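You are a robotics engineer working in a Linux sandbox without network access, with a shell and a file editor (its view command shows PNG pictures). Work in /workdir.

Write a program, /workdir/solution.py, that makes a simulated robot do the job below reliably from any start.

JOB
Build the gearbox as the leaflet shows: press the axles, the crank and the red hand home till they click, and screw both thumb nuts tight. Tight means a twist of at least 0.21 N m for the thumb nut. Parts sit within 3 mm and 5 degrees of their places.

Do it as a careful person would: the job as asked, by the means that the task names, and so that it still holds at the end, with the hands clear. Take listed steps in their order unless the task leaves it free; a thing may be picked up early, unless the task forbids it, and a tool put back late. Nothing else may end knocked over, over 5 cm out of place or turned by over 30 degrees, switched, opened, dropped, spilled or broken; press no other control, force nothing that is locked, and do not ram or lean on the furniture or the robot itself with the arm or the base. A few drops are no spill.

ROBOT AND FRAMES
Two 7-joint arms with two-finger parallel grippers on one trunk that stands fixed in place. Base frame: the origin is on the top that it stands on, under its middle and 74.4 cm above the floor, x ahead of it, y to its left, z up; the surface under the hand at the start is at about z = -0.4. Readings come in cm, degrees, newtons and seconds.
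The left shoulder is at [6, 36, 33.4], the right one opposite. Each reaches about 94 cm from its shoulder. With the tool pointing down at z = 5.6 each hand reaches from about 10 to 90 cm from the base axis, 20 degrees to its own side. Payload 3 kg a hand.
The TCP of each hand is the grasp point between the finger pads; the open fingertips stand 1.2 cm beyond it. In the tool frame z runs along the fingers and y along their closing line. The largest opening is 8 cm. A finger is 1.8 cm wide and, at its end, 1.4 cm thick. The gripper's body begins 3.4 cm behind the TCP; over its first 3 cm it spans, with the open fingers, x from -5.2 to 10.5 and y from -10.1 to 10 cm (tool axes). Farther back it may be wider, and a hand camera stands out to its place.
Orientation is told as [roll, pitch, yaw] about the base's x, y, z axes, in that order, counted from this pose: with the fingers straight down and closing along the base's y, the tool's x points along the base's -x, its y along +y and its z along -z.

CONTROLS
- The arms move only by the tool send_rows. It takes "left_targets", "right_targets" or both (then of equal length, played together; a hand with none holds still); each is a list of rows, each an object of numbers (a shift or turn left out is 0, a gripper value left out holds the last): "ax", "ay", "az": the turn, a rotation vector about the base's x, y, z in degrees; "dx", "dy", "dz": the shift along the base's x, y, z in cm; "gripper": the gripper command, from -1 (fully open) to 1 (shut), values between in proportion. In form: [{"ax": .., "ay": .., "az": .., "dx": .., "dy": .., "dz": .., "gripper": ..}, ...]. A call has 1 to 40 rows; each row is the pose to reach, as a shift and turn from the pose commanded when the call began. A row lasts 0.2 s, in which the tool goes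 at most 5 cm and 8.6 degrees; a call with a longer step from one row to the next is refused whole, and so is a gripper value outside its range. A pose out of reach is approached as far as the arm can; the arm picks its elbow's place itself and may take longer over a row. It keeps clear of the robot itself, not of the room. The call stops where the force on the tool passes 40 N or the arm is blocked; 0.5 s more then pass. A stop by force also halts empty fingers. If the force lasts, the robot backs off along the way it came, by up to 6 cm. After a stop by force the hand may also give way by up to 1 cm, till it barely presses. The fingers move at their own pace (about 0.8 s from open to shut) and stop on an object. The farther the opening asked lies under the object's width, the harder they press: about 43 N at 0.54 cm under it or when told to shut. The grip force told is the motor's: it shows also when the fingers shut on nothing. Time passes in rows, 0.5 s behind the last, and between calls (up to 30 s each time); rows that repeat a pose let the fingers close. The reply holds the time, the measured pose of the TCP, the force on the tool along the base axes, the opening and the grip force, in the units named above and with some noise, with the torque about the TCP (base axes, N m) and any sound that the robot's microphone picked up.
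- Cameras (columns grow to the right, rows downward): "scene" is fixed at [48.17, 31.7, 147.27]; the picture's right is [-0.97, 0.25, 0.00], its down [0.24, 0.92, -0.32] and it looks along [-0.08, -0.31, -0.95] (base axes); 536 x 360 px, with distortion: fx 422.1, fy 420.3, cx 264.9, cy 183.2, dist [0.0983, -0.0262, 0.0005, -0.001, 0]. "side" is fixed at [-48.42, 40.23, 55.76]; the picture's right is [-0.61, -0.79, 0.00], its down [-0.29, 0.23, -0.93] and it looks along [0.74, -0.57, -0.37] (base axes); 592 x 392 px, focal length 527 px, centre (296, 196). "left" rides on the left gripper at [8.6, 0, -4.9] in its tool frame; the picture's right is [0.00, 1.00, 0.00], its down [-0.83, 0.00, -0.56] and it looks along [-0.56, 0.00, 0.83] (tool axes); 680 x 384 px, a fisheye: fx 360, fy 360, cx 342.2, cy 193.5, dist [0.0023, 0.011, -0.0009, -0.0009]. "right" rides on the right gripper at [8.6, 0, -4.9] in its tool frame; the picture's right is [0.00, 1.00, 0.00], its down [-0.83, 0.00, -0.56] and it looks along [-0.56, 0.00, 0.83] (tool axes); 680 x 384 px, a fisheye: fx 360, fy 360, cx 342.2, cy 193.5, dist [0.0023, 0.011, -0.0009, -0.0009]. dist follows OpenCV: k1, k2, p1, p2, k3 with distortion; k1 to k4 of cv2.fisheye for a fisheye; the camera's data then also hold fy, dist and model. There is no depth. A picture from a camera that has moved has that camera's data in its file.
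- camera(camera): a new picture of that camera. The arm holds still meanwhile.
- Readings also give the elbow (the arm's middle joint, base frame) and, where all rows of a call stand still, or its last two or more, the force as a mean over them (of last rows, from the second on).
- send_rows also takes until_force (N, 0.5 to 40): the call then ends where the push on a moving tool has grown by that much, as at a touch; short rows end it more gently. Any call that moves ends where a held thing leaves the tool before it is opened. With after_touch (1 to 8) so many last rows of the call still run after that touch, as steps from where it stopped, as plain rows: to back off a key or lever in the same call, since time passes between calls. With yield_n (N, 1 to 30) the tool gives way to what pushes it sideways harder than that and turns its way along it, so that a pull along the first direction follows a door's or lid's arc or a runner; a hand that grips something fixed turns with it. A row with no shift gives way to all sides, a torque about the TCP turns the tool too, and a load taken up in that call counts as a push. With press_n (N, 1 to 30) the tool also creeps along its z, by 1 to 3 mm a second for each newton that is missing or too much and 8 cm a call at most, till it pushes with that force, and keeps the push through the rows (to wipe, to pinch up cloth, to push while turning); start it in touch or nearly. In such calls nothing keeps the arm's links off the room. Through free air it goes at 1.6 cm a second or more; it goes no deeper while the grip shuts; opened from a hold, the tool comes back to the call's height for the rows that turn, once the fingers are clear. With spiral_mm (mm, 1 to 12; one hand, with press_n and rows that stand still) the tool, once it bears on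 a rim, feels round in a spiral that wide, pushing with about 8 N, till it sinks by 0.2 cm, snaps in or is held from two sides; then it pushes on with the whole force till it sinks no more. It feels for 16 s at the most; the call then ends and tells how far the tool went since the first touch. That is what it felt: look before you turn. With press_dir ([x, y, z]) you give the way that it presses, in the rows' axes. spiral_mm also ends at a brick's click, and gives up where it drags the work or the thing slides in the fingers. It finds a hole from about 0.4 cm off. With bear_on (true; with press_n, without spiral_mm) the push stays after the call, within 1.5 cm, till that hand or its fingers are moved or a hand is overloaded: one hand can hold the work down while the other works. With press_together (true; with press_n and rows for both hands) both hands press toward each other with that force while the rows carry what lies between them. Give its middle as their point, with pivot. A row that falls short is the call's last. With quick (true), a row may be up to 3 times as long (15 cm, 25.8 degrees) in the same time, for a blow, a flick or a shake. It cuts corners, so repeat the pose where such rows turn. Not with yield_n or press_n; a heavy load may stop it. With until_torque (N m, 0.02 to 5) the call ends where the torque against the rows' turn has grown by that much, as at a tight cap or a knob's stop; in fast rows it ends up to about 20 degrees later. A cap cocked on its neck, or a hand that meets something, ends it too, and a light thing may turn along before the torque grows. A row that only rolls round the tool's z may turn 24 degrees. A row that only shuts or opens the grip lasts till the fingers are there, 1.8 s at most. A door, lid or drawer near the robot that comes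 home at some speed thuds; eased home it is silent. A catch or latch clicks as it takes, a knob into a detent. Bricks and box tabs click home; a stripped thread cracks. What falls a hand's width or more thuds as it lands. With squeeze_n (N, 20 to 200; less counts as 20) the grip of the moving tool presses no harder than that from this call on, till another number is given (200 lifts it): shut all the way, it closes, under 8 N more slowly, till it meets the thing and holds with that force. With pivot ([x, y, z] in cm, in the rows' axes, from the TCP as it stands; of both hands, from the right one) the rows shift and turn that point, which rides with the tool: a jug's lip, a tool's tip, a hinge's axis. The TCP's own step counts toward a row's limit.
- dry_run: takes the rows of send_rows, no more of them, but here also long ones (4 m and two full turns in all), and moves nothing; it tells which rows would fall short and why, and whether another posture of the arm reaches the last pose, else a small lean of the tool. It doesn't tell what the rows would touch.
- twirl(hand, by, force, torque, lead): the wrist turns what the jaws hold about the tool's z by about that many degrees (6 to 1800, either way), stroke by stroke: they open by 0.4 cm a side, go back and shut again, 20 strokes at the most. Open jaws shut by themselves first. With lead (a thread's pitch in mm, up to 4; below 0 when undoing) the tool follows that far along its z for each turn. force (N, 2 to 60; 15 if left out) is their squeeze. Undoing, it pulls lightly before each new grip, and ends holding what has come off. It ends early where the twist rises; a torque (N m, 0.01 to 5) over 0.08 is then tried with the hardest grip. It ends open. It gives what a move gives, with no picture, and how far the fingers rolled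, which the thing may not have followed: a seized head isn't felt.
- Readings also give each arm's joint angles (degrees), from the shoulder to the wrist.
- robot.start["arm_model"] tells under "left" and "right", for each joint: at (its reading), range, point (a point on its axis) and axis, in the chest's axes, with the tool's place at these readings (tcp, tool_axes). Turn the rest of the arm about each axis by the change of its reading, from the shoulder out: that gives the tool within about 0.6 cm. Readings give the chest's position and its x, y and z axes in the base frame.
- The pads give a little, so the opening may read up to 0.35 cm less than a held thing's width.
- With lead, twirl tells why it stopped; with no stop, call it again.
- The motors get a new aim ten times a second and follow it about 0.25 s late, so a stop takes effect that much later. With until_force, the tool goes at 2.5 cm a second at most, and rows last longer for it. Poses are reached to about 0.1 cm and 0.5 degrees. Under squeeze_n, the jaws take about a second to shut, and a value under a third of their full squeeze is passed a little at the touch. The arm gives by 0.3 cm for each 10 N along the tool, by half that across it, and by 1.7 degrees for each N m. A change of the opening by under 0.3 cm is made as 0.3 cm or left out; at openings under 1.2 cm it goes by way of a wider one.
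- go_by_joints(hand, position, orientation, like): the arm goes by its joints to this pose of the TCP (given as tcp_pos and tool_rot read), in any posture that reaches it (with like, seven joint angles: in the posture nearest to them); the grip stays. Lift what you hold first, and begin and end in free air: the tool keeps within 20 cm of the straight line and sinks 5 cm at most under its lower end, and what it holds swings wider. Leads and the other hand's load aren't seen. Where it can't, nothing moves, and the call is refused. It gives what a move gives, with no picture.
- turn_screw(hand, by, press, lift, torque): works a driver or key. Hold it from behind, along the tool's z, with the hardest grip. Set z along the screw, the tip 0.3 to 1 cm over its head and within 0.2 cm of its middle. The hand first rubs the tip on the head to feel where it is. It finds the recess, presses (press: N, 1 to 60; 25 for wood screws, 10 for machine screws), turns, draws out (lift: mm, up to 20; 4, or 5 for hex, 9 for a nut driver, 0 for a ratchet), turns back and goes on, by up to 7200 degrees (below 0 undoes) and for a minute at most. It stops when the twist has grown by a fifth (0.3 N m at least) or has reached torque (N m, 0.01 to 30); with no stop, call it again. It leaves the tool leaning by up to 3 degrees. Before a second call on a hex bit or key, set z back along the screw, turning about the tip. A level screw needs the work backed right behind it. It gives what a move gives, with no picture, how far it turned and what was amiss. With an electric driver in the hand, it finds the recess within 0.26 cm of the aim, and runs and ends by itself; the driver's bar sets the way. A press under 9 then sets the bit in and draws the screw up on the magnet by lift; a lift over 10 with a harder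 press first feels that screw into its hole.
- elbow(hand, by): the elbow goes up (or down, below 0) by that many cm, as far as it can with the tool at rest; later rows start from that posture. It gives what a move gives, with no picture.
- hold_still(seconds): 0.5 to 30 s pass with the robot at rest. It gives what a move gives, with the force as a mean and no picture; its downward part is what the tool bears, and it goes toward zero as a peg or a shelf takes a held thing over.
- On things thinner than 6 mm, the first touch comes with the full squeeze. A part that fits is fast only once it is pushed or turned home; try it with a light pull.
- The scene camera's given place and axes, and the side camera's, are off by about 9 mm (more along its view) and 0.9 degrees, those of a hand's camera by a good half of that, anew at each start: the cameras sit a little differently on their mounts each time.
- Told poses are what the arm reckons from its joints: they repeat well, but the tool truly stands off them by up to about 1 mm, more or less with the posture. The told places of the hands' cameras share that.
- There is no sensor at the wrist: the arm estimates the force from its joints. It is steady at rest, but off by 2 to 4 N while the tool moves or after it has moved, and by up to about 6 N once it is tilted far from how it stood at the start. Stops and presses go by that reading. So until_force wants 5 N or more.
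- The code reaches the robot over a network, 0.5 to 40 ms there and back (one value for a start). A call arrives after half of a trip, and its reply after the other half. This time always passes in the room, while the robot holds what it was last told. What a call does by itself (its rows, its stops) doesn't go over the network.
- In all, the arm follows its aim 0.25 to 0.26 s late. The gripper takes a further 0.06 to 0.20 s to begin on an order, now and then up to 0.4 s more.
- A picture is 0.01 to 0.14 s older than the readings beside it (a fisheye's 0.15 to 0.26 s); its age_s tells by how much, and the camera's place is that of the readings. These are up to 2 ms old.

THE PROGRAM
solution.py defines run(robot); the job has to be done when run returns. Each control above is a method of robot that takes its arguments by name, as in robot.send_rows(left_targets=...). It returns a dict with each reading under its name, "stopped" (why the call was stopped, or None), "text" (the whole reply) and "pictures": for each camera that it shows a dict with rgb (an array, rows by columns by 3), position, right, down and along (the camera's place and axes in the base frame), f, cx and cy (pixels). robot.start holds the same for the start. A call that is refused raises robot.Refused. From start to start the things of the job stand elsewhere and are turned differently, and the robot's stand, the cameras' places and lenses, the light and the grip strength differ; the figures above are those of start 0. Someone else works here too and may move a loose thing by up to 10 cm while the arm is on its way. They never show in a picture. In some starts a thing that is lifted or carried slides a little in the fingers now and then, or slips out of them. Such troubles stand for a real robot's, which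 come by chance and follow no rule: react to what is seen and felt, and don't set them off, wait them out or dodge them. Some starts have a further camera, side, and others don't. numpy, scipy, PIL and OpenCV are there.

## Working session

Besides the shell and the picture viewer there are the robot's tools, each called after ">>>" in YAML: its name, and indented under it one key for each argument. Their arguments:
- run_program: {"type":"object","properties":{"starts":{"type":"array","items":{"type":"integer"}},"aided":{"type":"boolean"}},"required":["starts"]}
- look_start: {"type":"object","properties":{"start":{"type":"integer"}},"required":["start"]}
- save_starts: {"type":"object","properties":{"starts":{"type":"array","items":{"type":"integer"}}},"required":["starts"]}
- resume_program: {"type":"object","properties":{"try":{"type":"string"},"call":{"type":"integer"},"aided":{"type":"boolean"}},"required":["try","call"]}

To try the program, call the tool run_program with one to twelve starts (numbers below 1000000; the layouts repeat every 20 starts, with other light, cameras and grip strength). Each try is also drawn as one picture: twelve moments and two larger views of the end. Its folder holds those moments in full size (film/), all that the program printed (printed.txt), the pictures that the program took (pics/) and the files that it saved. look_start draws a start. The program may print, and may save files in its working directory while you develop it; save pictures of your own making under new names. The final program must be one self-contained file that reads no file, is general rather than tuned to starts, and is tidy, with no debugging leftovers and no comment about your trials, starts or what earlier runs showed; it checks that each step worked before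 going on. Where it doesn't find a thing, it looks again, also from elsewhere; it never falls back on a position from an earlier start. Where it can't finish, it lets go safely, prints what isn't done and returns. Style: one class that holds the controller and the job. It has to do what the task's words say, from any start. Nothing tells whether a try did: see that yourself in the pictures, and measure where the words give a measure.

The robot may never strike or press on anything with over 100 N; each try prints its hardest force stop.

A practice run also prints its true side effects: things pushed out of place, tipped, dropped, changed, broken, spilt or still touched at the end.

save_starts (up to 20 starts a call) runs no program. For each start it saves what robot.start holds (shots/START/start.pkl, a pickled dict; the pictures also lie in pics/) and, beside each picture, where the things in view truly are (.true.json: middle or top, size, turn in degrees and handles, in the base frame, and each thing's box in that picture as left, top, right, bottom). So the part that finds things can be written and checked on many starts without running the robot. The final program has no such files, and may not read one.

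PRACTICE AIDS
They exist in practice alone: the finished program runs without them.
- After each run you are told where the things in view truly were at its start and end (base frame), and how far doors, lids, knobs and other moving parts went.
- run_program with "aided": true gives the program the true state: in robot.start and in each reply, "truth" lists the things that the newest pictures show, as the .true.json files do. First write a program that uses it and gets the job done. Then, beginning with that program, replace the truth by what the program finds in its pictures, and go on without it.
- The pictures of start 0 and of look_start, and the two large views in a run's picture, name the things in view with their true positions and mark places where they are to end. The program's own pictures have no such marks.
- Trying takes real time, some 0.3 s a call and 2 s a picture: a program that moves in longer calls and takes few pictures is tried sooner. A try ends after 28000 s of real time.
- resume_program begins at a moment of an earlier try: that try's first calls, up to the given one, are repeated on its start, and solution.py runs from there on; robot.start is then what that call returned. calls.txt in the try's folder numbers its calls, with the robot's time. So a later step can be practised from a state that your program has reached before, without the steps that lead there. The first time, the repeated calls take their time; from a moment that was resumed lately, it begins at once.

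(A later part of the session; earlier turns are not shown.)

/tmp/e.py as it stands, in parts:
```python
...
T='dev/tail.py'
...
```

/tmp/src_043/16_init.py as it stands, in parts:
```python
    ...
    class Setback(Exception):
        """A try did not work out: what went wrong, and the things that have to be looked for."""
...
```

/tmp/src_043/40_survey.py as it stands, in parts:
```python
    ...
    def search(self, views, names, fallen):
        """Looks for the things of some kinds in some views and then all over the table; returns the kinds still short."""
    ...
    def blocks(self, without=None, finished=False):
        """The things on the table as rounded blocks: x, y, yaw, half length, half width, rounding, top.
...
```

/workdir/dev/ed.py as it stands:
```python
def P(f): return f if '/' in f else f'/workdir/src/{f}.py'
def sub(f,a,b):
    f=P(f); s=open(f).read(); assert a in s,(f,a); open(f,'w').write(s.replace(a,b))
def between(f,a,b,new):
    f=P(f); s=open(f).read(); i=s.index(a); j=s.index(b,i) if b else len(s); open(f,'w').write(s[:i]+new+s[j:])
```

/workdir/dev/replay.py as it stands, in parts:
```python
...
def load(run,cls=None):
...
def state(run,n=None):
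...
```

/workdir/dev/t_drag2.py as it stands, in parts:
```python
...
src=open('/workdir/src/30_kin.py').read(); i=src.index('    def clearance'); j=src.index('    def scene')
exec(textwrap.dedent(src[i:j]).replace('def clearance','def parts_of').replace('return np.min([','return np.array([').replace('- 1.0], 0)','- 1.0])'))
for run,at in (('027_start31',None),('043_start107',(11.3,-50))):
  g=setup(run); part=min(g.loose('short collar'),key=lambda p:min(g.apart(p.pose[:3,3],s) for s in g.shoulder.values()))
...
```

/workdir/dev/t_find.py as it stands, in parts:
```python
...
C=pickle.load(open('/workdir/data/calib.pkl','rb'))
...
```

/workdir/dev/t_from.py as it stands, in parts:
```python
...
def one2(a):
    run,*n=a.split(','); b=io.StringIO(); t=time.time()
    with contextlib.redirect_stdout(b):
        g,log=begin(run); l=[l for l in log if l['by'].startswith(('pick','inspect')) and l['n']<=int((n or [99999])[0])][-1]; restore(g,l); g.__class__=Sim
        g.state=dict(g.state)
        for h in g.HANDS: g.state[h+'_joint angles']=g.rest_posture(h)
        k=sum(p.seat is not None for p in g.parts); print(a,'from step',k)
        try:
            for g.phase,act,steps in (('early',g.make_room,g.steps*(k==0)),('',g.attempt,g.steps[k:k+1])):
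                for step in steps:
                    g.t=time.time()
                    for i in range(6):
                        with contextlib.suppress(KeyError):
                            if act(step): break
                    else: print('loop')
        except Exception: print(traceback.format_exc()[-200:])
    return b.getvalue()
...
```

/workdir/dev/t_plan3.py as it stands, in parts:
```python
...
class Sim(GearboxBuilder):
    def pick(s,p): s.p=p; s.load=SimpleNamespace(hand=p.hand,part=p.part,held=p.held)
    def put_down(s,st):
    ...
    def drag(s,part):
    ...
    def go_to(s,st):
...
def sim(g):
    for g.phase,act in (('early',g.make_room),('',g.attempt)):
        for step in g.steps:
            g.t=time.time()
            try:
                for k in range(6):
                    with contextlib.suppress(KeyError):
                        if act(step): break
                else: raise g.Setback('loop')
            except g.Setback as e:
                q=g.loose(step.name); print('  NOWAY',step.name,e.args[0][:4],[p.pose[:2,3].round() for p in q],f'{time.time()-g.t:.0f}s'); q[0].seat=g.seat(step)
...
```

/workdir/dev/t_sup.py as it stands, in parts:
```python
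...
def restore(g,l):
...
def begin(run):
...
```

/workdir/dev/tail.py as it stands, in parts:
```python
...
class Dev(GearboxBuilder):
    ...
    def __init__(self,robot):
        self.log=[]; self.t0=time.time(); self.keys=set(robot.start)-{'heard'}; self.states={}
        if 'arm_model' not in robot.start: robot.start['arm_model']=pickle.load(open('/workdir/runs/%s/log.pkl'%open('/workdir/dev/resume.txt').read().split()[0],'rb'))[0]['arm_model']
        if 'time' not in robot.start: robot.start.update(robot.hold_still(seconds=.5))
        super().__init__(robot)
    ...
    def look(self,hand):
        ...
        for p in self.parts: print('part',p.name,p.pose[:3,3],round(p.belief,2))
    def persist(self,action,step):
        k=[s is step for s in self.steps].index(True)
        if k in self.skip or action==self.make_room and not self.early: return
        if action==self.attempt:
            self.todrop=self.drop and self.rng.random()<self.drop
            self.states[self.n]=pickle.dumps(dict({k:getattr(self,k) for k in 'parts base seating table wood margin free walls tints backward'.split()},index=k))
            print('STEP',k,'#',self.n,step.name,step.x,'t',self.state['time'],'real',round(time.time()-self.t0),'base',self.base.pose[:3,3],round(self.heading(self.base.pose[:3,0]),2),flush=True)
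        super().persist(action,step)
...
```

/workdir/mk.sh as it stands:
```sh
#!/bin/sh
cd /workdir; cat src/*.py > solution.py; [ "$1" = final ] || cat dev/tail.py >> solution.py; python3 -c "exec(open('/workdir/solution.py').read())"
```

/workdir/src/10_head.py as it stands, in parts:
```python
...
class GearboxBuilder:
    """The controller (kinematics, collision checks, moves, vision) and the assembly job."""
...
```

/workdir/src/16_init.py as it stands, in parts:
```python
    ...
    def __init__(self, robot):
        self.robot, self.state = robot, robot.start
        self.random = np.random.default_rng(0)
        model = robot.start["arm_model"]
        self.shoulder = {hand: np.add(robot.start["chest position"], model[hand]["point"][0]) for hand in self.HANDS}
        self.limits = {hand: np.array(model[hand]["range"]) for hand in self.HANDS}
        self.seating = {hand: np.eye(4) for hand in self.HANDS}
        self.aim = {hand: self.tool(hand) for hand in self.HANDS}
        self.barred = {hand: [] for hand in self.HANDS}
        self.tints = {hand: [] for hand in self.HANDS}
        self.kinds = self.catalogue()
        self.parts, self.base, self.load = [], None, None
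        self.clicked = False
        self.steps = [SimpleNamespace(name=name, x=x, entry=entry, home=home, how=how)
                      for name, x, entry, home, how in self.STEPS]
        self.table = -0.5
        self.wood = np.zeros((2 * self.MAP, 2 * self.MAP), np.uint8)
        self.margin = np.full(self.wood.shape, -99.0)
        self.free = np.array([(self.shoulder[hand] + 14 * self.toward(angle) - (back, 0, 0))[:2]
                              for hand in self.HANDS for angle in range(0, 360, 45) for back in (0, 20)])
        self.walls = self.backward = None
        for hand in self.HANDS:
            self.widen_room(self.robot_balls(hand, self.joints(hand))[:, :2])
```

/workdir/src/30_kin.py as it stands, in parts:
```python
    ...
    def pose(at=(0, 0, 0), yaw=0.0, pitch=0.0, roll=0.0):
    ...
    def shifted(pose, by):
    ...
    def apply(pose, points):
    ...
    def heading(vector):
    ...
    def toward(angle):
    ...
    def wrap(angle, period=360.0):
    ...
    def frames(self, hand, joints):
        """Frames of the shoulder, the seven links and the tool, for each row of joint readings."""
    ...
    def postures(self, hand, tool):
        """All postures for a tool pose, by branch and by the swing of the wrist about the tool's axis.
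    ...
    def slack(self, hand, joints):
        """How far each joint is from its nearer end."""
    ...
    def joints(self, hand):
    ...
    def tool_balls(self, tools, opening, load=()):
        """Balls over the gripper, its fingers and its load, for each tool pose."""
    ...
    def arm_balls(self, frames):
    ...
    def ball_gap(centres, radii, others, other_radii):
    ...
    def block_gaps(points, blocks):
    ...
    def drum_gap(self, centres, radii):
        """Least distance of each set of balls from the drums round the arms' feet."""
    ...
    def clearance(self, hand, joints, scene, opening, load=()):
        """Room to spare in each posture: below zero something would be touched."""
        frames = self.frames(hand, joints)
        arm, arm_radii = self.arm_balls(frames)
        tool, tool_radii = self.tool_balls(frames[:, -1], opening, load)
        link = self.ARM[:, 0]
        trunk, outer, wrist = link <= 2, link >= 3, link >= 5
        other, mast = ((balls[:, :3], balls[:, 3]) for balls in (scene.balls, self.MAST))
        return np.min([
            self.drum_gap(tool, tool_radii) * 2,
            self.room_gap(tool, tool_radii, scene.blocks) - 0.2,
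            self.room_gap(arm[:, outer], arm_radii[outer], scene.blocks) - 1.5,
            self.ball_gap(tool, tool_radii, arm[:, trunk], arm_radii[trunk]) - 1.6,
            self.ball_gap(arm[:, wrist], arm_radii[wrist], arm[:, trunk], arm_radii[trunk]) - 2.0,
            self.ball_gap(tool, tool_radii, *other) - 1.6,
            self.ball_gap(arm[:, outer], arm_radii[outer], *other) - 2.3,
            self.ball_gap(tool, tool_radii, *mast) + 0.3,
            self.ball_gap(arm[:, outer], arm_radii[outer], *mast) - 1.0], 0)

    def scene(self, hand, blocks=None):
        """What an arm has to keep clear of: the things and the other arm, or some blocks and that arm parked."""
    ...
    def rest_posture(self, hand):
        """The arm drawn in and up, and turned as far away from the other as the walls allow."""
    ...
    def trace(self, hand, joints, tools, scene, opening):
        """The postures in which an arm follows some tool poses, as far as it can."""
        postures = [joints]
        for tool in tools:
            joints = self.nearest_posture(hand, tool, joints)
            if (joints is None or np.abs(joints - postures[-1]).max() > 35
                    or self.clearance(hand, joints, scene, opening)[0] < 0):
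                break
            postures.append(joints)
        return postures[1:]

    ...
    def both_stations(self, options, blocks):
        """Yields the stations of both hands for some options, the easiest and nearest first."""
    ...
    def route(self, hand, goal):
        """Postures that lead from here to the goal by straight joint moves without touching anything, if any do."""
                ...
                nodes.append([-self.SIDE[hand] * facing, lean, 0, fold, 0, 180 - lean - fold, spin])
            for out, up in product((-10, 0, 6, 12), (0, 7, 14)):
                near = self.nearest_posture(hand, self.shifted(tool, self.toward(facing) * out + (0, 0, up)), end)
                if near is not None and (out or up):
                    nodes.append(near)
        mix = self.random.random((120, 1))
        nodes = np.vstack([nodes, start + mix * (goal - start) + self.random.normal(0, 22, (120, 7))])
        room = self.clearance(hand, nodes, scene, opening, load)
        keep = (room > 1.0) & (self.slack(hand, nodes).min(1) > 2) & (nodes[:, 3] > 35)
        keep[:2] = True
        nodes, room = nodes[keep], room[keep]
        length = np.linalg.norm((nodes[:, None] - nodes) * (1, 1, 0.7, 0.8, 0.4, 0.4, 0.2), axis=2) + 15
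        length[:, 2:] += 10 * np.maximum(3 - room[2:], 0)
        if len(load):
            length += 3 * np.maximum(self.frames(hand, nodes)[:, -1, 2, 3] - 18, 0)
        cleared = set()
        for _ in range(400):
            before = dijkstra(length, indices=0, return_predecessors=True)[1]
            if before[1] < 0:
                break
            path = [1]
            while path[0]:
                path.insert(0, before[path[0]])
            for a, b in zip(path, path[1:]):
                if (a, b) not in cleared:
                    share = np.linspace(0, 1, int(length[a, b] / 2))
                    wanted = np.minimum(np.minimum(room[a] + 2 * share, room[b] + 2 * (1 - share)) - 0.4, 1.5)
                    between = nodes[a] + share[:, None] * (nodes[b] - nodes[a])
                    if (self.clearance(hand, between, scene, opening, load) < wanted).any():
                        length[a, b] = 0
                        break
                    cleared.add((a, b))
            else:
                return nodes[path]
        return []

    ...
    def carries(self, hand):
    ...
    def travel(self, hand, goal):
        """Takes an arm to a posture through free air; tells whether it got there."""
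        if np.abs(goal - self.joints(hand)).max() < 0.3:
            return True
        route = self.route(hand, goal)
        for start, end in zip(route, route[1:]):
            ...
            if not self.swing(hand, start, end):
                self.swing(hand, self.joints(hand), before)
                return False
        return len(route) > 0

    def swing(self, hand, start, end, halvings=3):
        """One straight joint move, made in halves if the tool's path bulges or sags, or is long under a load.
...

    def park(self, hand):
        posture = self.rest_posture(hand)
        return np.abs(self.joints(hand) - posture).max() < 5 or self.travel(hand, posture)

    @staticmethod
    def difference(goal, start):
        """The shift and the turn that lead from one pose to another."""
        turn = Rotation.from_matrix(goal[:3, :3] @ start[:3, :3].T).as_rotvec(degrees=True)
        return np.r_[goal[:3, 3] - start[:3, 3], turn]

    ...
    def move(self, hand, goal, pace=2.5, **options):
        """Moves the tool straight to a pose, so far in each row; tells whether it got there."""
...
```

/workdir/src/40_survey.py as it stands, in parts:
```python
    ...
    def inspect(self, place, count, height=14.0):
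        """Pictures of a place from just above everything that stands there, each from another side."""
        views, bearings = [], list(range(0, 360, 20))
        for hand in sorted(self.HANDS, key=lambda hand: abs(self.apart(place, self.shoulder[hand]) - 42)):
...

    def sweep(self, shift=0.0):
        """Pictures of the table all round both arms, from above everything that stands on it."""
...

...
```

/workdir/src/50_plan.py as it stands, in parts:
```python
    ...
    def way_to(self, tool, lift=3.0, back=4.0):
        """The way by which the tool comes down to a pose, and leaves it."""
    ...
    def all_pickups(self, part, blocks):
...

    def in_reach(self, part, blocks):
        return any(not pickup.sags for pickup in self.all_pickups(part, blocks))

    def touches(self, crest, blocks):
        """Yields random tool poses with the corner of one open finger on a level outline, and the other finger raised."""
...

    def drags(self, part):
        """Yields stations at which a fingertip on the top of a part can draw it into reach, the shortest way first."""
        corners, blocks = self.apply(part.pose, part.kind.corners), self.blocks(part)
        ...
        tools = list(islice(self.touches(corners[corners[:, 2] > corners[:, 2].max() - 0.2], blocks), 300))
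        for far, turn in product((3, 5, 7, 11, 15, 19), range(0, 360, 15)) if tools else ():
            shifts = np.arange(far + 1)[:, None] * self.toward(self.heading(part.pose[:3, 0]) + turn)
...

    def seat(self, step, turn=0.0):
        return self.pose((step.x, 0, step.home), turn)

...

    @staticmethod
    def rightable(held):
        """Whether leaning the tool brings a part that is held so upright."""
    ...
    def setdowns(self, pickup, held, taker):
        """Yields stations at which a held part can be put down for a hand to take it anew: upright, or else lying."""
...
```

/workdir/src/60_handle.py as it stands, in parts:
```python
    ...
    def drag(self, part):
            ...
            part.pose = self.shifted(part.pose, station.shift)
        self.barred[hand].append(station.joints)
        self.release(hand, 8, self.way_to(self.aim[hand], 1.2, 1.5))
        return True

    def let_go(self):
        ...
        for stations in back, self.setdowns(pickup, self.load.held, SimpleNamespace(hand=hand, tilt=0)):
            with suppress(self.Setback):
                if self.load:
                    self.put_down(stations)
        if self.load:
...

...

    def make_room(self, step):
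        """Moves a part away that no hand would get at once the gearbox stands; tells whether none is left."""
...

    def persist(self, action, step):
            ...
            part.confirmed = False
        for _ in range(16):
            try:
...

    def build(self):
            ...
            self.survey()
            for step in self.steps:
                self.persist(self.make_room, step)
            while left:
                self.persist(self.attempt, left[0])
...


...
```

```bash
cd /workdir && awk '/#132 /,0' runs/046_start31/printed.txt | grep -v '^part\|^STEP' | sed "s/'\(left\|right\) hand out of reach, approached as far as the arm can'//; s/ Tz [-0-9.]*//" | cut -c1-180 | head -90; python3 - <<'EOF'
import pickle
s,log=pickle.load(open(f'/workdir/runs/046_start31/log.pkl','rb'))
print([(l['n'],[t['centre'] for t in l['truth'] or [] if t['name'] in('gearbox base','tall brass collar')]) for l in log if l['n']>90])
EOF
```

```text
    #132 l go_b  [ 5.47 14.6  23.79] [ -0.2 -19.9  80. ] F [-1.3  0.9  0.1] op 7.97 0.0  
    #134 look ([6.6, 21.3, 0.2], -36.0, 0, [-0.3, 0.7])
    #135 l go_b  [ 5.75 24.58 37.74] [ -0.2 -19.7  80.1] F [-0.8  0.4  2.1] op 7.97 0.2  
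    #136 l go_b  [-20.48  14.06  28.85] [-37.3 -20.6  32.1] F [-1.   0.4  3.1] op 7.97 0.0  
    #137 l go_b  [-17.51  25.84  14.58] [-23.  -53.9 -41.4] F [-1.   0.   4.3] op 7.97 0.0  
    #137 REFUSED go_by_joints it found no way there; nothing moved
    #138 l send  [-10.08  22.15  16.59] [ -2.9 -26.3  -8.7] F [-1.5  0.1  1.1] op 7.97 0.1  
    #139 l send  [-8.8  21.32 17.78] [  0.1 -20.1   0.1] F [-1.  -0.7  2.2] op 7.97 0.1  
    #141 look ([6.6, 21.3, 0.2], -36.0, 0, [-0.3, 0.7])
  located short collar [ 6.64 21.33 -0.2 ] -> [ 6.65 21.36 -0.2 ] up 1.0 belief 0.9
  pick short collar left [ 6.65 21.36 -0.2 ] tilt -32 w 1.8 cost 4.28 [ -32.   58.   82.  170.  -61.   74. -128.]
    #142 l send  [-8.81 21.31 17.77] [  0.1 -20.1   0.1] F [-0.8 -0.7  2.2] op 3.58 0.1  
Setback: the arm did not get there.
  pick short collar left [ 6.65 21.36 -0.2 ] tilt -32 w 1.8 cost 4.55 [ -32.   58.   82.  170.  -61.   74. -128.]
Setback: the arm did not get there.
  drag short collar left [ 4.94 -0.77  0.  ] [ 47.   7. -74.] [18.67 29.14  2.81] [110.  17. -50. 170.  -7.  44.  -7.]
    #143 l send  [-8.81 21.31 17.77] [  0.1 -20.1   0.1] F [-0.8 -0.7  2.3] op 7.99 0.1  
  drag short collar left [6.53 2.52 0.  ] [ 47.   7. -74.] [18.67 29.14  2.81] [-70. -17. 130. 170.  -7.  44.  -7.]
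  drag short collar left [-2.94  0.58  0.  ] [ 39. -13. -82.] [ 1.79 20.21  3.33] [ 25.  11.  59. 171.   5.  42.  -4.]
  drag short collar left [-2.99 -0.2   0.  ] [ 36. -12. -82.] [ 1.85 20.19  3.31] [103.   4. -10. 171.  26.  42. -18.]
  drag short collar left [-2.84 -0.96  0.  ] [ 36. -12. -82.] [ 1.85 20.19  3.31] [103.   4. -10. 171.  26.  42. -18.]
  drag short collar left [-2.49 -1.67  0.  ] [-34.   2. 120.] [ 2.81 18.75  2.38] [  -4.   29.   67.  172.  -34.   37. -136.]
  drag short collar left [ 4.94 -0.77  0.  ] [ 48.   7. -75.] [18.46 28.65  2.81] [109.  17. -47. 170.  -7.  45.  -7.]
  drag short collar left [6.53 2.52 0.  ] [ 48.   7. -75.] [18.46 28.65  2.81] [-71. -17. 133. 170.  -7.  45.  -7.]
  pick tall collar right [ 6.43 13.99 -0.2 ] tilt 20 w 1.8 cost 2.18 [ 34.  27.  48. 135.  -0.  30.  78.]
    #144 r send  [ 31.14 -31.57  69.29] [0.  9.9 9.9] F [-1.2 -1.  -0.5] op 3.6 0.0  
Setback: the arm did not get there.
  pick tall collar right [ 6.43 13.99 -0.2 ] tilt 20 w 1.8 cost 3.1 [-146.  -27. -132.  135.   -0.   30.   78.]
Setback: the arm did not get there.
  pick tall collar right [ 6.43 13.99 -0.2 ] tilt 20 w 1.8 cost 3.33 [ 34.  27.  48. 135.  -0.  30.  78.]
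Setback: the arm did not get there.
  pick tall collar right [ 6.43 13.99 -0.2 ] tilt 20 w 1.8 cost 3.41 [ 85.  18.  -0. 133.  35.  36.  53.]
Setback: the arm did not get there.
  pick tall collar right [ 6.43 13.99 -0.2 ] tilt 20 w 1.8 cost 4.25 [-146.  -27. -132.  135.   -0.   30.   78.]
Setback: the arm did not get there.
  pick tall collar right [ 6.43 13.99 -0.2 ] tilt 20 w 1.8 cost 4.32 [ 14.  45.  64. 133. -36.  36. 103.]
Setback: the arm did not get there.
  drag tall collar left [ 2.91 -0.72  0.  ] [  23.  -20. -106.] [ 2.67 15.1   6.09] [-18.  12. 103. 170.  -3.  42. -20.]
  drag tall collar left [3.   0.06 0.  ] [  23.  -20. -106.] [ 2.67 15.1   6.09] [-24.   9. 111. 170.   4.  42. -25.]
  drag tall collar right [2.88 0.83 0.  ] [  5. -22. -51.] [ 2.2  11.51  6.08] [ 90.  20.  -1. 133.  31.  42. 116.]
    #145 r send  [ 31.14 -31.57  69.29] [0.  9.9 9.9] F [-1.4 -1.  -0.4] op 7.97 0.0  
    #146 r go_b  [ 24.45 -17.83  25.4 ] [-101.2   81.2  -28.4] F [-4.2  2.1  1.1] op 7.97 0.0  
    #147 r go_b  [ 2.7  11.76  7.93] [-21.7   4.5 -52.9] F [-2.2 -0.6 -0.1] op 7.97 0.1  
    #148 r send  [ 2.24 11.54  6.6 ] [-21.7   4.6 -52.9] F [-1.8  0.5  0.9] op 7.97 0.0  
    #149 r send {'until_force': 7} [ 2.23 11.55  6.1 ] [-21.2   4.7 -52.9] F [-2.4 -0.1  0.4] op 7.97 0.1 the force on the tool changed by as much as was asked 
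    #150 r send  [ 2.18 11.48  6.35] [-21.7   4.5 -52.9] F [-2.1 -0.1 -0.2] op 7.97 0.1  
    #151 r send {'until_force': 7} [ 2.22 11.5   6.11] [-21.2   4.7 -52.9] F [-1.8  0.   0.2] op 7.97 0.0 the force on the tool changed by as much as was asked 
    #152 r send  [ 2.21 11.59  6.08] [-21.2   4.6 -53. ] F [-2.  -1.1  7.6] op 7.92 0.1  
    #153 r send {'until_force': 20} [ 5.06 12.34  5.8 ] [-21.6   4.5 -52.9] F [-1.9 -0.4  1. ] op 7.97 0.0  
    #154 r send  [ 5.07 12.34  5.81] [-21.8   4.5 -53. ] F [-2.  -0.5  0.9] op 7.97 0.0  
    #155 r send  [ 5.03 12.29  7.01] [-21.7   4.5 -53. ] F [-1.6 -0.3  0.5] op 7.97 0.0  
    #156 r send  [ 5.57 12.53  8.42] [-21.7   4.5 -53. ] F [-2.3 -0.9  1. ] op 7.97 0.1  
Setback: no hand got at the tall collar.
    #157 r go_b  [15.89 -2.71 17.87] [ -0.1   0.  140. ] F [-0.2 -0.2 -0.4] op 7.97 0.0  
    #158 r go_b  [18.75  6.89 17.78] [  0.1   0.1 139.9] F [-1.4 -1.4  0.7] op 7.97 0.1  
    #160 look ([7.8, 14.8, 0.6], -73.0, 90, [-0.6, 1.9])
    #160 REFUSED go_by_joints it found no way there; nothing moved
    #161 r send  [11.85  6.94 16.43] [ 7.6 10.7 98.5] F [-1.4  0.4  0.2] op 7.97 0.1  
    #162 r send  [ 5.14  6.55 17.56] [ 1.2 24.1 63.2] F [-2.4 -0.2  1.2] op 7.97 0.1  {: 'row 36 (row 36: the arm would meet the other arm; short by 0.4 cm and 2.0 degrees)'}
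    #163 r go_b  [18.7   6.9  17.78] [  0.   0. 140.] F [-0.9 -1.1  0.7] op 7.97 0.1  
    #164 r go_b  [ 1.9   8.69 17.74] [-0.1 25.2 40.1] F [-1.9 -0.6 -0.9] op 7.97 0.2  
    #166 look ([7.8, 14.8, 0.6], -73.0, 90, [-0.6, 1.9])
    #167 r go_b  [ 7.79 17.42 15.81] [  0.3  24.9 -59.9] F [-0.3 -1.6 -0.8] op 7.97 0.0  
    #169 look ([7.8, 14.8, 0.6], -73.0, 90, [-0.6, 1.9])
    #170 r go_b  [14.41 13.21 11.61] [  -5.     3.7 -129.5] F [-0.6 -0.3 -0.8] op 7.97 0.1  
    #171 r go_b  [18.51 10.93 15.78] [ -0.1   0.1 159.7] F [-0.4  0.4  0.1] op 7.97 0.1  
    #173 look ([7.8, 14.8, 0.6], -73.0, 90, [-0.6, 1.9])
    #174 r go_b  [28.61 10.49 12.97] [  -9.1    4.5 -161.8] F [-0.1 -0.9  0.3] op 7.97 0.0  
    #175 r go_b  [ 6.51 17.12 13.82] [  0.1  25.  -60.1] F [-0.7 -1.9 -1.3] op 7.97 0.1  
    #177 look ([7.8, 14.8, 0.6], -73.0, 90, [-0.6, 1.9])
    #178 r go_b  [ 9.77 10.82  7.23] [  7.5   1.1 168.3] F [-2.1  0.1  0.1] op 7.97 0.2  
    #179 r go_b  [ 0.87  9.06 15.82] [ 0.  24.7 39.9] F [-1.5  0.5  1.2] op 7.97 0.0  
    #181 look ([7.8, 14.8, 0.6], -73.0, 90, [-0.6, 1.9])
  located tall collar [ 9.31 14.83 -0.2 ] -> [ 9.33 15.32  0.71] up 0.0 belief 0.98
The gearbox is built.
    #182 r go_b  [ 19.81 -21.31  25.26] [-21.1  69.4  38. ] F [-3.8  1.9  0.1] op 7.97 0.0  
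    #183 r go_b  [ 31.19 -31.61  69.33] [-0.1  9.9  9.8] F [-0.9 -0.1  0.2] op 7.97 0.1  
END t 508.0 real 652
                                                                                                                                                                                    
[(94, [[25.1, 24.3, 5.1], [6.3, 14.0, 1.3]]), (101, [[25.1, 24.3, 5.1], [6.3, 14.0, 1.3]]), (109, [[25.1, 24.3, 5.1], [6.3, 14.0, 1.3]]), (116, [[25.1, 24.3, 5.1], [6.3, 14.0, 1.3]]), (127, [[25.1, 24.3, 5.1], [6.3, 14.0, 1.3]]), (134, [[25.1, 24.3, 5.1], [6.3, 14.0, 1.3]]), (141, [[25.1, 24.3, 5.1], [6.3, 14.0, 1.3]]), (160, [[25.1, 24.3, 5.1], [7.8, 14.8, 0.6]]), (166, [[25.1, 24.3, 5.1], [7.8, 14.8, 0.6]]), (169, [[25.1, 24.3, 5.1], [7.8, 14.8, 0.6]]), (173, [[24.1, 23.3, 5.1], [7.8, 14.8, 0.6]]), (177, [[24.1, 23.3, 5.1], [7.8, 14.8, 0.6]]), (181, [[24.1, 23.3, 5.1], [7.8, 14.8, 0.6]])]
```

```bash
cd /workdir && cat > dev/t_hit.py <<'EOF'
from t_sup import *
g,log=begin('046_start31'); L={l['n']:l for l in log}; restore(g,L[169]); g.state=dict(g.state); h='right'
for k in g.HANDS: g.state[k+'_joint angles']=L[169]['joints'][k]
sc=g.scene(h); A,B=L[169]['joints'][h],L[173]['joints'][h]; print(A,B,np.linalg.norm((A-B)*(1, 1, 0.7, 0.8, 0.4, 0.4, 0.2)))
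stud=sc.blocks[(sc.blocks[:,-1]>10)]
print(stud)
for s in np.linspace(0,1,31):
    J=A+s*(B-A); T=g.frames(h,J)[:,-1]; C,R=g.tool_balls(T,8); G=g.block_gaps(C[0],stud)-R
    print(round(s,2),T[0,:3,3].round(1),Rotation.from_matrix((T[0]@g.DOWN)[:3,:3]).as_euler('xyz',degrees=True).round(),g.clearance(h,J,sc,8).round(1),G.min().round(1),G.argmin())
EOF
OMP_NUM_THREADS=1 python3 dev/t_hit.py; sed -n '168,176p' runs/046_start31/calls.txt
```

```text
[  21.2   23.6   59.1  142.7  -25.     6.9 -200.7] [ 71.2   6.3   3.8 140.2  -0.9  33.5 -84.1] 71.07542261569748
[[34.514 35.458 89.008  0.     0.     0.398 10.594]
 [15.757 13.393 89.007  0.     0.     0.398 10.594]]
0.0 [ 7.9 17.4 15.8] [  0.  25. -60.] [-0.7] 7.6 27
0.03 [ 8.3 17.1 15.2] [ -2.  23. -65.] [-0.5] 6.5 27
0.07 [ 8.7 16.8 14.6] [ -3.  22. -70.] [-0.3] 5.5 27
0.1 [ 9.1 16.5 14.1] [ -5.  20. -75.] [-0.1] 4.4 27
0.13 [ 9.5 16.2 13.7] [ -6.  18. -79.] [0.1] 3.5 27
0.17 [10.  15.9 13.3] [ -6.  16. -84.] [0.3] 2.5 27
0.2 [10.4 15.6 12.9] [ -7.  15. -88.] [0.4] 1.6 27
0.23 [10.8 15.3 12.6] [ -7.  13. -93.] [0.6] 0.8 27
0.27 [11.3 15.  12.4] [ -7.  12. -97.] [-0.1] 0.1 27
0.3 [11.7 14.8 12.1] [  -7.   10. -102.] [-0.5] -0.3 27
0.33 [12.2 14.5 12. ] [  -7.    9. -107.] [-0.4] -0.2 27
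0.37 [12.6 14.2 11.9] [  -7.    8. -111.] [0.1] 0.3 28
0.4 [13.1 14.  11.8] [  -7.    7. -116.] [0.6] 0.8 28
0.43 [13.5 13.7 11.8] [  -6.    6. -120.] [0.6] 1.4 28
0.47 [13.9 13.5 11.8] [  -6.    5. -125.] [0.6] 2.0 28
0.5 [14.3 13.3 11.8] [  -6.    4. -129.] [0.5] 2.5 28
0.53 [14.7 13.1 11.9] [  -5.    3. -134.] [0.4] 3.0 28
0.57 [15.1 12.9 12. ] [  -5.    3. -139.] [0.3] 3.5 28
0.6 [15.5 12.7 12.1] [  -4.    2. -143.] [0.1] 3.4 32
0.63 [15.8 12.5 12.3] [  -4.    2. -148.] [-0.] 3.1 32
0.67 [16.2 12.3 12.5] [  -3.    2. -153.] [-0.2] 2.9 32
0.7 [16.5 12.1 12.8] [  -3.    1. -158.] [-0.3] 2.7 31
0.73 [16.8 12.  13. ] [  -2.    1. -162.] [-0.5] 2.7 31
0.77 [17.1 11.8 13.3] [  -2.    1. -167.] [-0.7] 2.8 31
0.8 [17.3 11.7 13.6] [  -2.    1. -172.] [-0.8] 3.0 31
0.83 [17.6 11.5 13.9] [  -1.    1. -177.] [-1.] 3.3 31
0.87 [17.8 11.4 14.2] [ -1.   1. 179.] [-1.2] 3.6 31
0.9 [18.  11.3 14.6] [ -1.   1. 174.] [-1.4] 4.1 31
0.93 [18.2 11.1 15. ] [ -1.   0. 169.] [-1.5] 4.5 31
0.97 [18.4 11.  15.3] [ -0.   0. 165.] [-1.7] 5.0 31
1.0 [18.5 10.9 15.7] [ -0.   0. 160.] [-1.8] 5.5 31
168 459.8 s hold_still
169 459.8 s camera
170 466.5 s go_by_joints
171 468.6 s go_by_joints
172 469.8 s hold_still
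173 469.8 s camera
174 479.6 s go_by_joints
175 481.6 s go_by_joints
176 482.9 s hold_still
```

```bash
cd /workdir && cat > /tmp/e5.py <<'EOF'
import sys; sys.path.insert(0,'/workdir/dev')
from ed import *
sub('30_kin','''"""Room to spare in each posture: below zero something would be touched."""''','''"""For each posture, the room to spare between several pairs of things: below zero they might touch."""''')
sub('30_kin','''        return np.min([
            self.drum_gap''','''        return np.column_stack([
            self.drum_gap''')
sub('30_kin','*mast) - 1.0], 0)','*mast) - 1.0])')
sub('30_kin','scene, opening)[0] < 0)','scene, opening).min() < 0)')
sub('30_kin','keep = (room > 1.0)','keep = (room.min(1) > 1.0)')
sub('30_kin','3 - room[2:], 0)','3 - room[2:].min(1), 0)')
sub('30_kin','int(length[a, b] / 2))','int(length[a, b] / 2))[:, None]')
sub('30_kin','nodes[a] + share[:, None] * (','nodes[a] + share * (')
EOF
python3 /tmp/e5.py; grep -n "clearance(" src/*.py; cat > dev/t_hit.py <<'EOF'
from t_sup import *
g,log=begin('046_start31'); L={l['n']:l for l in log}; h='left'
for n in (109,141):
    restore(g,L[n]); g.state=dict(g.state)
    for k in g.HANDS: g.state[k+'_joint angles']=L[n]['joints'][k]
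    g.state['left_opening']=3.6
    A=L[n]['joints'][h]; print(A,g.slack(h,A),g.clearance(h,A,g.scene(h),3.6))
    for k in range(5):
        t=time.time(); r=g.route(h,g.rest_posture(h)); print(len(r),round(time.time()-t,1),end='; ')
    print()
print(g.walls[g.walls[:,0]<-.3])
EOF
OMP_NUM_THREADS=1 python3 dev/t_hit.py
```

```text
src/30_kin.py:167:    def clearance(self, hand, joints, scene, opening, load=()):
src/30_kin.py:224:                    or self.clearance(hand, joints, scene, opening).min() < 0):
src/30_kin.py:279:        room = self.clearance(hand, nodes, scene, opening, load)
src/30_kin.py:300:                    if (self.clearance(hand, between, scene, opening, load) < wanted).any():
[  14.2   63.5  119.2  173.   -55.5   86.9 -173.1] [149.8  35.5  44.8   1.  108.5  92.1  35.9] [[17.81  16.726 17.283  6.354  3.002 34.65  29.2   10.467  3.807]]
0 2.8; 0 2.8; 0 2.6; 0 2.7; 0 2.6; 
[  13.7   63.   119.4  172.8  -55.2   86.7 -173.6] [150.3  36.   44.6   1.2 108.8  92.3  35.4] [[17.952 16.77  17.452  6.418  3.121 34.381 28.986 10.288  3.597]]
0 2.7; 0 2.6; 0 2.7; 0 3.1; 0 2.7; 
[[ -0.827  -0.562 -47.577]
 [ -0.999   0.04  -50.818]
 [ -0.96    0.279 -64.781]
 [ -0.691   0.722 -93.886]
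 [ -0.408  -0.913 -53.658]]
```

```bash
cd /workdir && cat > dev/t_body.py <<'EOF'
from t_sup import *
R=[]
for f in sorted(glob.glob('/workdir/runs/039*/printed.txt')+glob.glob('/workdir/runs/04[0-36]*/printed.txt')):
    run=f.split('/')[-2]
    try: start,log=pickle.load(open(f'/workdir/runs/{run}/log.pkl','rb'))
    except Exception: continue
    rb=Rb(); rb.start=start; g=GearboxBuilder(rb); L={l['n']:l for l in log}; J=None
    for l in open(f):
        m=re.match(r'    #(\d+) look',l)
        if m and int(m[1]) in L: h=L[int(m[1])]['hand']; J=L[int(m[1])]['joints'][h]; continue
        m=re.match(r'    #(\d+) (.) (\w+) [^[]*\[(.*?)\] \[(.*?)\]',l)
        if not m: continue
        if m[3]!='send' or J is None or m[2]!=h[0]: J=None; continue
        T=g.pose(np.array(m[4].split(),float),*np.array(m[5].split(),float)[::-1])@g.DOWN
        P=g.postures(h,T)[0]; P=P[g.slack(h,P).min(1)>-1]
        if not len(P): J=None; continue
        K=P[np.abs(P-J).sum(1).argmin()]
        if np.abs(K-J).max()>25: J=None; continue
        J=K; fr=g.frames(h,J); a,ar=g.arm_balls(fr); t,tr=g.tool_balls(fr[:,-1],float(re.search(r' op (\S+)',l)[1])); k=g.ARM[:,0]
        R.append((run,int(m[1]),h,"robot's body" in l,'out of reach' in l,g.drum_gap(t,tr)[0],g.ball_gap(t,tr,a[:,k<=2],ar[k<=2])[0]-1.6,g.ball_gap(a[:,k>=5],ar[k>=5],a[:,k<=2],ar[k<=2])[0]-2,g.ball_gap(t,tr,g.MAST[:,:3],g.MAST[:,3])[0]+.3,J,T))
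pickle.dump(R,open('/workdir/data/body.pkl','wb'))
seen=set()
for bad in (True,False):
  for r in R:
    key=(r[2],bad,*(r[10][:3,3]/4).round(),*(r[9]/25).round())
    if r[3]==bad and (bad or not r[4] and min(r[6:8])<1.0) and key not in seen: seen.add(key); print(r[0][:3]+r[0][9:].rjust(4),r[1],r[2][0],'BAD' if bad else 'ok',np.round(r[5:9],1),r[9].round(),r[10][:3,3].round())
EOF
OMP_NUM_THREADS=1 python3 dev/t_body.py
```

```text
039  16 316 r BAD [ 0.3  1.9 10.3 15.8] [ 23.  18.   7. 161.   4.  64.   3.] [ 15. -28.   5.]
039  21 1037 r BAD [ 0.1 37.7 19.2  8.3] [ 80.  31.   3. 129.  -1.   1.  -4.] [12. 23.  7.]
039  41 675 l BAD [ 4.1  5.3  1.5 27. ] [-114.   22.  102.  174.  -37.   52. -159.] [22. 36.  8.]
041  21 1512 l BAD [1.2 2.2 1.8 9. ] [ -17.   11.   83.  173.  -32.   51. -171.] [12. 23.  6.]
046  31 117 l BAD [4.3 5.5 1.3 4.6] [ 147.  -26.  -84.  174.  -34.   50. -148.] [ 7. 19.  8.]
039  41 633 l ok [ 5.6  7.   0.4 43.4] [-106.    4.   64.  169.   58.   33.   18.] [28. 49.  6.]
039  41 640 l ok [ 6.2  6.8 -0.4 45.1] [-114.  -17.   71.  169.   64.   54.   14.] [27. 51.  9.]
```

```bash
cd /workdir && cat > /tmp/e6.py <<'EOF'
import sys; sys.path.insert(0,'/workdir/dev')
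from ed import *
sub('16_init','''        self.tints =''','''        self.trail = {hand: [self.joints(hand)] for hand in self.HANDS}
        self.tints =''')
sub('30_kin','''            self.barred[hand].append(station.joints)
        raise self.Setback("the arm did not get there")''','''            self.barred[hand].append(station.joints)
            if not self.carries(hand):
                self.park(hand)
        raise self.Setback("the arm did not get there")''')
sub('30_kin','''                self.swing(hand, self.joints(hand), before)
                return False
''','''                self.swing(hand, self.joints(hand), before)
                return False
            self.trail[hand].append(before)
''')
between('30_kin','    def park(self','    @staticmethod\n    def difference','''    def park(self, hand):
        """Takes an arm to its rest, if need be back through the postures by which it came."""
        rest = self.rest_posture(hand)
        for posture in self.trail[hand][:-7:-1]:
            if np.abs(self.joints(hand) - rest).max() < 5 or self.travel(hand, rest):
                break
            self.travel(hand, posture)

''')
between('40_survey','        views, bearings = [], list(range(0, 360, 20))','    def sweep','''        views, options = [], []
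        for bearing, pitch, (slant, extra) in product(range(0, 360, 20), (0, -20, 25), ((34, 0), (45, 2), (25, 8))):
            tool = self.pose(yaw=bearing, pitch=pitch) @ self.DOWN
            eye = self.apply(tool, self.CAMERA) + (0, 0, self.table + height + extra)
            spot = place - self.toward(bearing) * (eye[2] - place[2]) * np.tan(np.radians(slant - pitch / 2))
            tool[:3, 3] = (*(spot - eye)[:2], self.table + height + extra)
            options.append(SimpleNamespace(way=[tool], opening=8, bearing=bearing, cost=abs(pitch) / 40 + extra / 8))
        with suppress(self.Setback):
            while len(views) < count:
                station = self.go_to(self.both_stations(options, self.blocks()))
                views.append(self.look(station.hand))
                options = [option for option in options if abs(self.wrap(option.bearing - station.bearing)) > 70]
        return views

''')
between('50_plan','    def in_reach','    def touches','''    def effort(self, part, blocks):
        """The cost of an easy way to take a part, or else of the best one; infinite if there is none."""
        least = np.inf
        for pickup in self.all_pickups(part, blocks):
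            least = least if pickup.sags else min(least, pickup.cost)
            if least < 2:
                break
        return least

''')
between('50_plan','        for far, turn in product((3, 5, 7, 11','    def seat','''        ways = []
        for far, turn in product((3, 5, 7, 11, 15, 19), range(0, 360, 15)) if tools else ():
            shifts = np.arange(far + 1)[:, None] * self.toward(self.heading(part.pose[:3, 0]) + turn)
            gaps = [self.block_gaps(outline + shift, around).min() for shift in shifts]
            if min(gaps[1:]) > min(gaps[0] - 0.1, 0.3) and gaps[-1] > 0.3 and sum(cost < 3 for cost, _ in ways) < 8:
                moved = self.part(part.name, self.shifted(part.pose, shifts[-1]), 1)
                ways.append((self.effort(moved, blocks) + far / 15, shifts))
        for _, shifts in sorted((way for way in ways if way[0] < np.inf), key=lambda way: way[0]):
            options = [SimpleNamespace(way=self.way_to(tool, 0.5, 1.5) + [self.shifted(tool, by) for by in shifts[1::2]],
                                       opening=8, cost=2 + 2 * tool[2, 2], shift=shifts[-1]) for tool in tools]
            yield from islice(self.both_stations(options, blocks), 1)

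''')
sub('50_plan','can draw it into reach, the shortest way first."""','can draw it into reach, the best place first."""')
between('60_handle','    def make_room','    def persist','''    def make_room(self, _):
        """Moves a part away that no hand would get at once the gearbox stands; tells whether none is left to move."""
        cornered = [part for part in self.parts if part.name not in ("base", "holder", "axle")
                    and self.effort(part, self.blocks(part, True)) == np.inf]
        pickups = [pickup for part in cornered for pickup in self.all_pickups(part, self.blocks(part))]
        for pickup in sorted(pickups, key=lambda pickup: pickup.cost)[:12]:
            taker = SimpleNamespace(hand=pickup.hand, tilt=0)
            if next(self.setdowns(pickup, pickup.held, taker), None):
                self.pick(pickup)
                self.put_down(self.setdowns(pickup, self.load.held, taker))
                return False
        for part in cornered:
            if self.drag(part):
                raise self.Setback(f"no hand got at the {part.name}", part)
        return True

''')
sub('60_handle','for _ in range(16):','for _ in range(24):')
sub('60_handle','''            for step in self.steps:
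                self.persist(self.make_room, step)
''','''            with suppress(self.Setback):
                self.persist(self.make_room, left[0])
''')
sub('/workdir/dev/t_plan3.py','''        for step in g.steps:
            g.t=time.time()''','''        for step in g.steps[:1 if g.phase else 99]:
            g.t=time.time()''')
sub('/workdir/dev/t_plan3.py','for k in range(6):','for k in range(10):')
sub('/workdir/dev/t_from.py',"g.steps*(k==0)","g.steps[:k==0]")
EOF
python3 /tmp/e6.py; grep -n "park(\|in_reach" src/*.py; OMP_NUM_THREADS=1 timeout 570 python3 dev/t_plan3.py 31 21
```

```text
src/30_kin.py:337:            self.park(self.other(hand))
src/30_kin.py:342:                self.park(hand)
src/30_kin.py:383:    def park(self, hand):
src/40_survey.py:33:            self.park(self.other(hand))
src/40_survey.py:62:        self.park(self.other(hand))
src/40_survey.py:128:            self.park(hand)
src/60_handle.py:334:            self.park(hand)
31 base [25. 24.] -130 time 139
  relay early tall collar right [ 6. 14.] tilt 20 w 1.8 c 2.2 -> [24.  4.] up 1.0 c 0.3 13s
  drag short collar [ 8. 19.] ('right', array([6., 4., 0.]), np.float64(1.5), 8, array([ 63.,  34.,  18., 127.,  -5.,   7., -52.])) 34s
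  relay early short collar right [14. 23.] tilt -20 w 1.8 c 1.6 -> [28. 10.] up 1.0 c 0.3 52s
  drag short collar [13. 28.] ('left', array([ 5., -1.,  0.]), np.float64(3.0), 8, array([ 52.,   7.,  -1., 172., -35.,  43.,   7.])) 8s
  relay early short collar right [18. 27.] tilt -20 w 1.8 c 1.7 -> [32. 16.] up 1.0 c 0.3 25s
   axle left [49. 44.] tilt 41 c 1.4 d 0.1 2s
   medium collar left [-11. -11.] tilt 41 c 2.8 d 0.2 2s
   blue gear left [24. 48.] tilt 41 c 1.4 d 0.1 1s
   sleeve left [ -0. -14.] tilt 32 c 2.8 d 1.3 2s
     screw left tilt 20 c 1.5
   nut right [-12.   7.] tilt 32 c 2.9 d 0.9 3s
  relay  crank left [57. 60.] tilt -10 w 5.1 c 0.3 -> [56. 60.] up 1.0 c 0.7 2s
21 base [29.  3.] -94 time 27
   short collar right [ 19. -37.] tilt 50 c 2.2 d 0.4 0s
   tall collar right [ 16. -26.] tilt 50 c 2.1 d 0.4 1s
  relay  crank left [11. 26.] tilt -41 w 5.1 c 3.9 -> [42. 20.] up 1.0 c 0.2 1s
```

```bash
cd /workdir && cat > /tmp/e7.py <<'EOF'
import sys; sys.path.insert(0,'/workdir/dev')
from ed import *
sub('60_handle','''            if self.drag(part):
''','''            if all(pickup.part is not part for pickup in pickups) and self.drag(part):
''')
EOF
python3 /tmp/e7.py; cat > dev/fresh.py <<'EOF'
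self.states[self.n]=pickle.dumps(dict({k:getattr(self,k) for k in 'parts base seating table wood margin free walls tints backward'.split()},index=0)); print('STATE',self.n)
EOF
./mk.sh; OMP_NUM_THREADS=1 timeout 500 python3 dev/t_from.py 042_start13,690 042_start16,790 043_start100,630
```

```text
042_start13,690 from step 14
  drag bridge [10.  5.] ('right', array([-11.,   3.,   0.]), np.float64(2.1), 8, array([ 34.,  38.,  46., 131.,   1.,  34.,  42.])) 125s
   bridge right [-1.  8.] tilt -32 c 3.1 d 2.0 129s
042_start16,790 from step 14
  drag bridge [37.  0.] ('left', array([ 5., -0.,  0.]), np.float64(0.1), 8, array([ 49.,  29.,  -1., 130.,   0.,  18., -68.])) 7s
043_start100,630 from step 16
```

>>> run_program:
  starts: [31,107]
  aided: true

```text
start 31: the program ran to its end; ended at 2380 s after 1209 calls; force stops 0; side effects: none; picture: runs/047_start31/film.png
truly, at the start (base frame, cm): gearbox base middle [25.1, 24.3, 5.1], turned -130.0 degrees; short brass collar middle [13.3, 28.0, 0.2], turned -107.0 degrees; short brass collar middle [8.2, 18.9, 0.2], turned -35.0 degrees; medium brass collar middle [-10.7, -11.3, 0.8], turned -155.0 degrees; tall brass collar middle [6.3, 14.0, 1.3], turned -20.0 degrees; input pinion middle [45.1, 62.5, 3.2], turned -134.0 degrees; double gear middle [11.8, 1.9, 1.9], turned -37.0 degrees; double gear middle [23.9, 47.8, 1.3], turned -88.0 degrees; output gear middle [9.5, -12.1, 2.4], turned 30.0 degrees; pillar sleeve middle [44.8, 52.6, 2.4], turned -64.0 degrees; pillar sleeve middle [-0.3, -14.6, 2.4], turned -143.0 degrees; wooden bridge middle [39.8, 15.0, 0.2], turned -116.0 degrees; scale ring middle [38.2, -15.3, 0.2], turned -145.0 degrees; steel axle middle [51.6, 45.9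, 4.1], turned 127.0 degrees; steel axle middle [48.5, 43.5, 4.1], turned 127.0 degrees; steel axle middle [45.3, 41.1, 4.1], turned 127.0 degrees
truly, at the end (base frame, cm): gearbox base middle [25.1, 24.3, 5.1], turned -130.0 degrees; short brass collar middle [13.2, 28.1, 0.2], turned -107.0 degrees; short brass collar middle [30.4, 30.6, 2.2], turned -58.0 degrees; medium brass collar middle [-10.7, -11.3, 0.8], turned -155.0 degrees; tall brass collar middle [23.9, 3.9, 1.3], turned 10.0 degrees; input pinion middle [45.1, 62.5, 3.2], turned -134.0 degrees; double gear middle [11.8, 1.9, 1.9], turned -37.0 degrees; double gear middle [23.9, 47.8, 1.3], turned -88.0 degrees; output gear middle [9.5, -12.1, 2.4], turned 30.0 degrees; pillar sleeve middle [44.8, 52.6, 2.4], turned -64.0 degrees; pillar sleeve middle [-0.3, -14.6, 2.4], turned -143.0 degrees; wooden bridge middle [39.8, 15.0, 0.2], turned -116.0 degrees; scale ring middle [38.2, -15.3, 0.2], turned -145.0 degrees; steel axle middle [26.8, 26.4, 4.3], turned 66.0 degrees; steel axle middle [23.3, 22.2, 4.3], turned 80.0 degrees; steel axle middle [19.8, 18.1, 4.3], turned 97.0 degrees

start 107: the program ran to its end; ended at 1772 s after 1027 calls; force stops 0; side effects: none; picture: runs/047_start107/film.png
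truly, at the start (base frame, cm): gearbox base middle [29.2, 21.3, 4.9], turned -81.0 degrees; short brass collar middle [13.4, -21.5, 0.0], turned 66.0 degrees; short brass collar middle [17.5, -11.2, 0.0], turned 35.0 degrees; medium brass collar middle [47.9, -9.4, 0.6], turned 106.0 degrees; tall brass collar middle [29.9, -17.3, 1.1], turned 20.0 degrees; input pinion middle [25.1, 62.2, 3.0], turned 40.0 degrees; double gear middle [12.5, 13.3, 1.7], turned 141.0 degrees; double gear middle [12.1, 47.3, 1.1], turned -78.0 degrees; output gear middle [31.4, -5.2, 2.2], turned 25.0 degrees; pillar sleeve middle [46.3, 22.6, 2.2], turned -2.0 degrees; pillar sleeve middle [50.3, 7.8, 2.2], turned -138.0 degrees; wooden bridge middle [39.2, 21.4, 0.0], turned -88.0 degrees; scale ring middle [41.5, -3.3, 0.0], turned 41.0 degrees; steel axle middle [25.6, 54.4, 3.9], turned -170.0 degrees; steel axle middle [26.3, 50.5, 3.9], turned -170.0 degrees; steel axle middle [27.0, 46.5, 3.9], turned -170.0 degrees
truly, at the end (base frame, cm): gearbox base middle [29.1, 21.3, 4.9], turned -81.0 degrees; short brass collar middle [28.8, 24.0, 2.0], turned 34.0 degrees; short brass collar middle [27.9, 29.3, 2.0], turned 80.0 degrees; medium brass collar middle [29.5, 18.6, 2.6], turned 87.0 degrees; tall brass collar middle [30.4, 13.2, 3.1], turned 55.0 degrees; input pinion middle [27.9, 29.4, 6.0], turned -35.0 degrees; double gear middle [28.8, 23.9, 4.7], turned 107.0 degrees; double gear middle [29.6, 18.5, 5.2], turned -176.0 degrees; output gear middle [30.5, 13.3, 7.4], turned 58.0 degrees; pillar sleeve middle [31.4, 7.0, 4.2], turned -14.0 degrees; pillar sleeve middle [26.9, 35.7, 4.2], turned -66.0 degrees; wooden bridge middle [29.2, 21.3, 7.4], turned -81.0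 degrees; scale ring middle [30.5, 13.3, 8.3], turned 40.0 degrees; steel axle middle [27.9, 29.4, 4.1], turned 114.0 degrees; steel axle middle [28.7, 24.0, 4.1], turned 130.0 degrees; steel axle middle [29.6, 18.6, 4.1], turned -36.0 degrees
```

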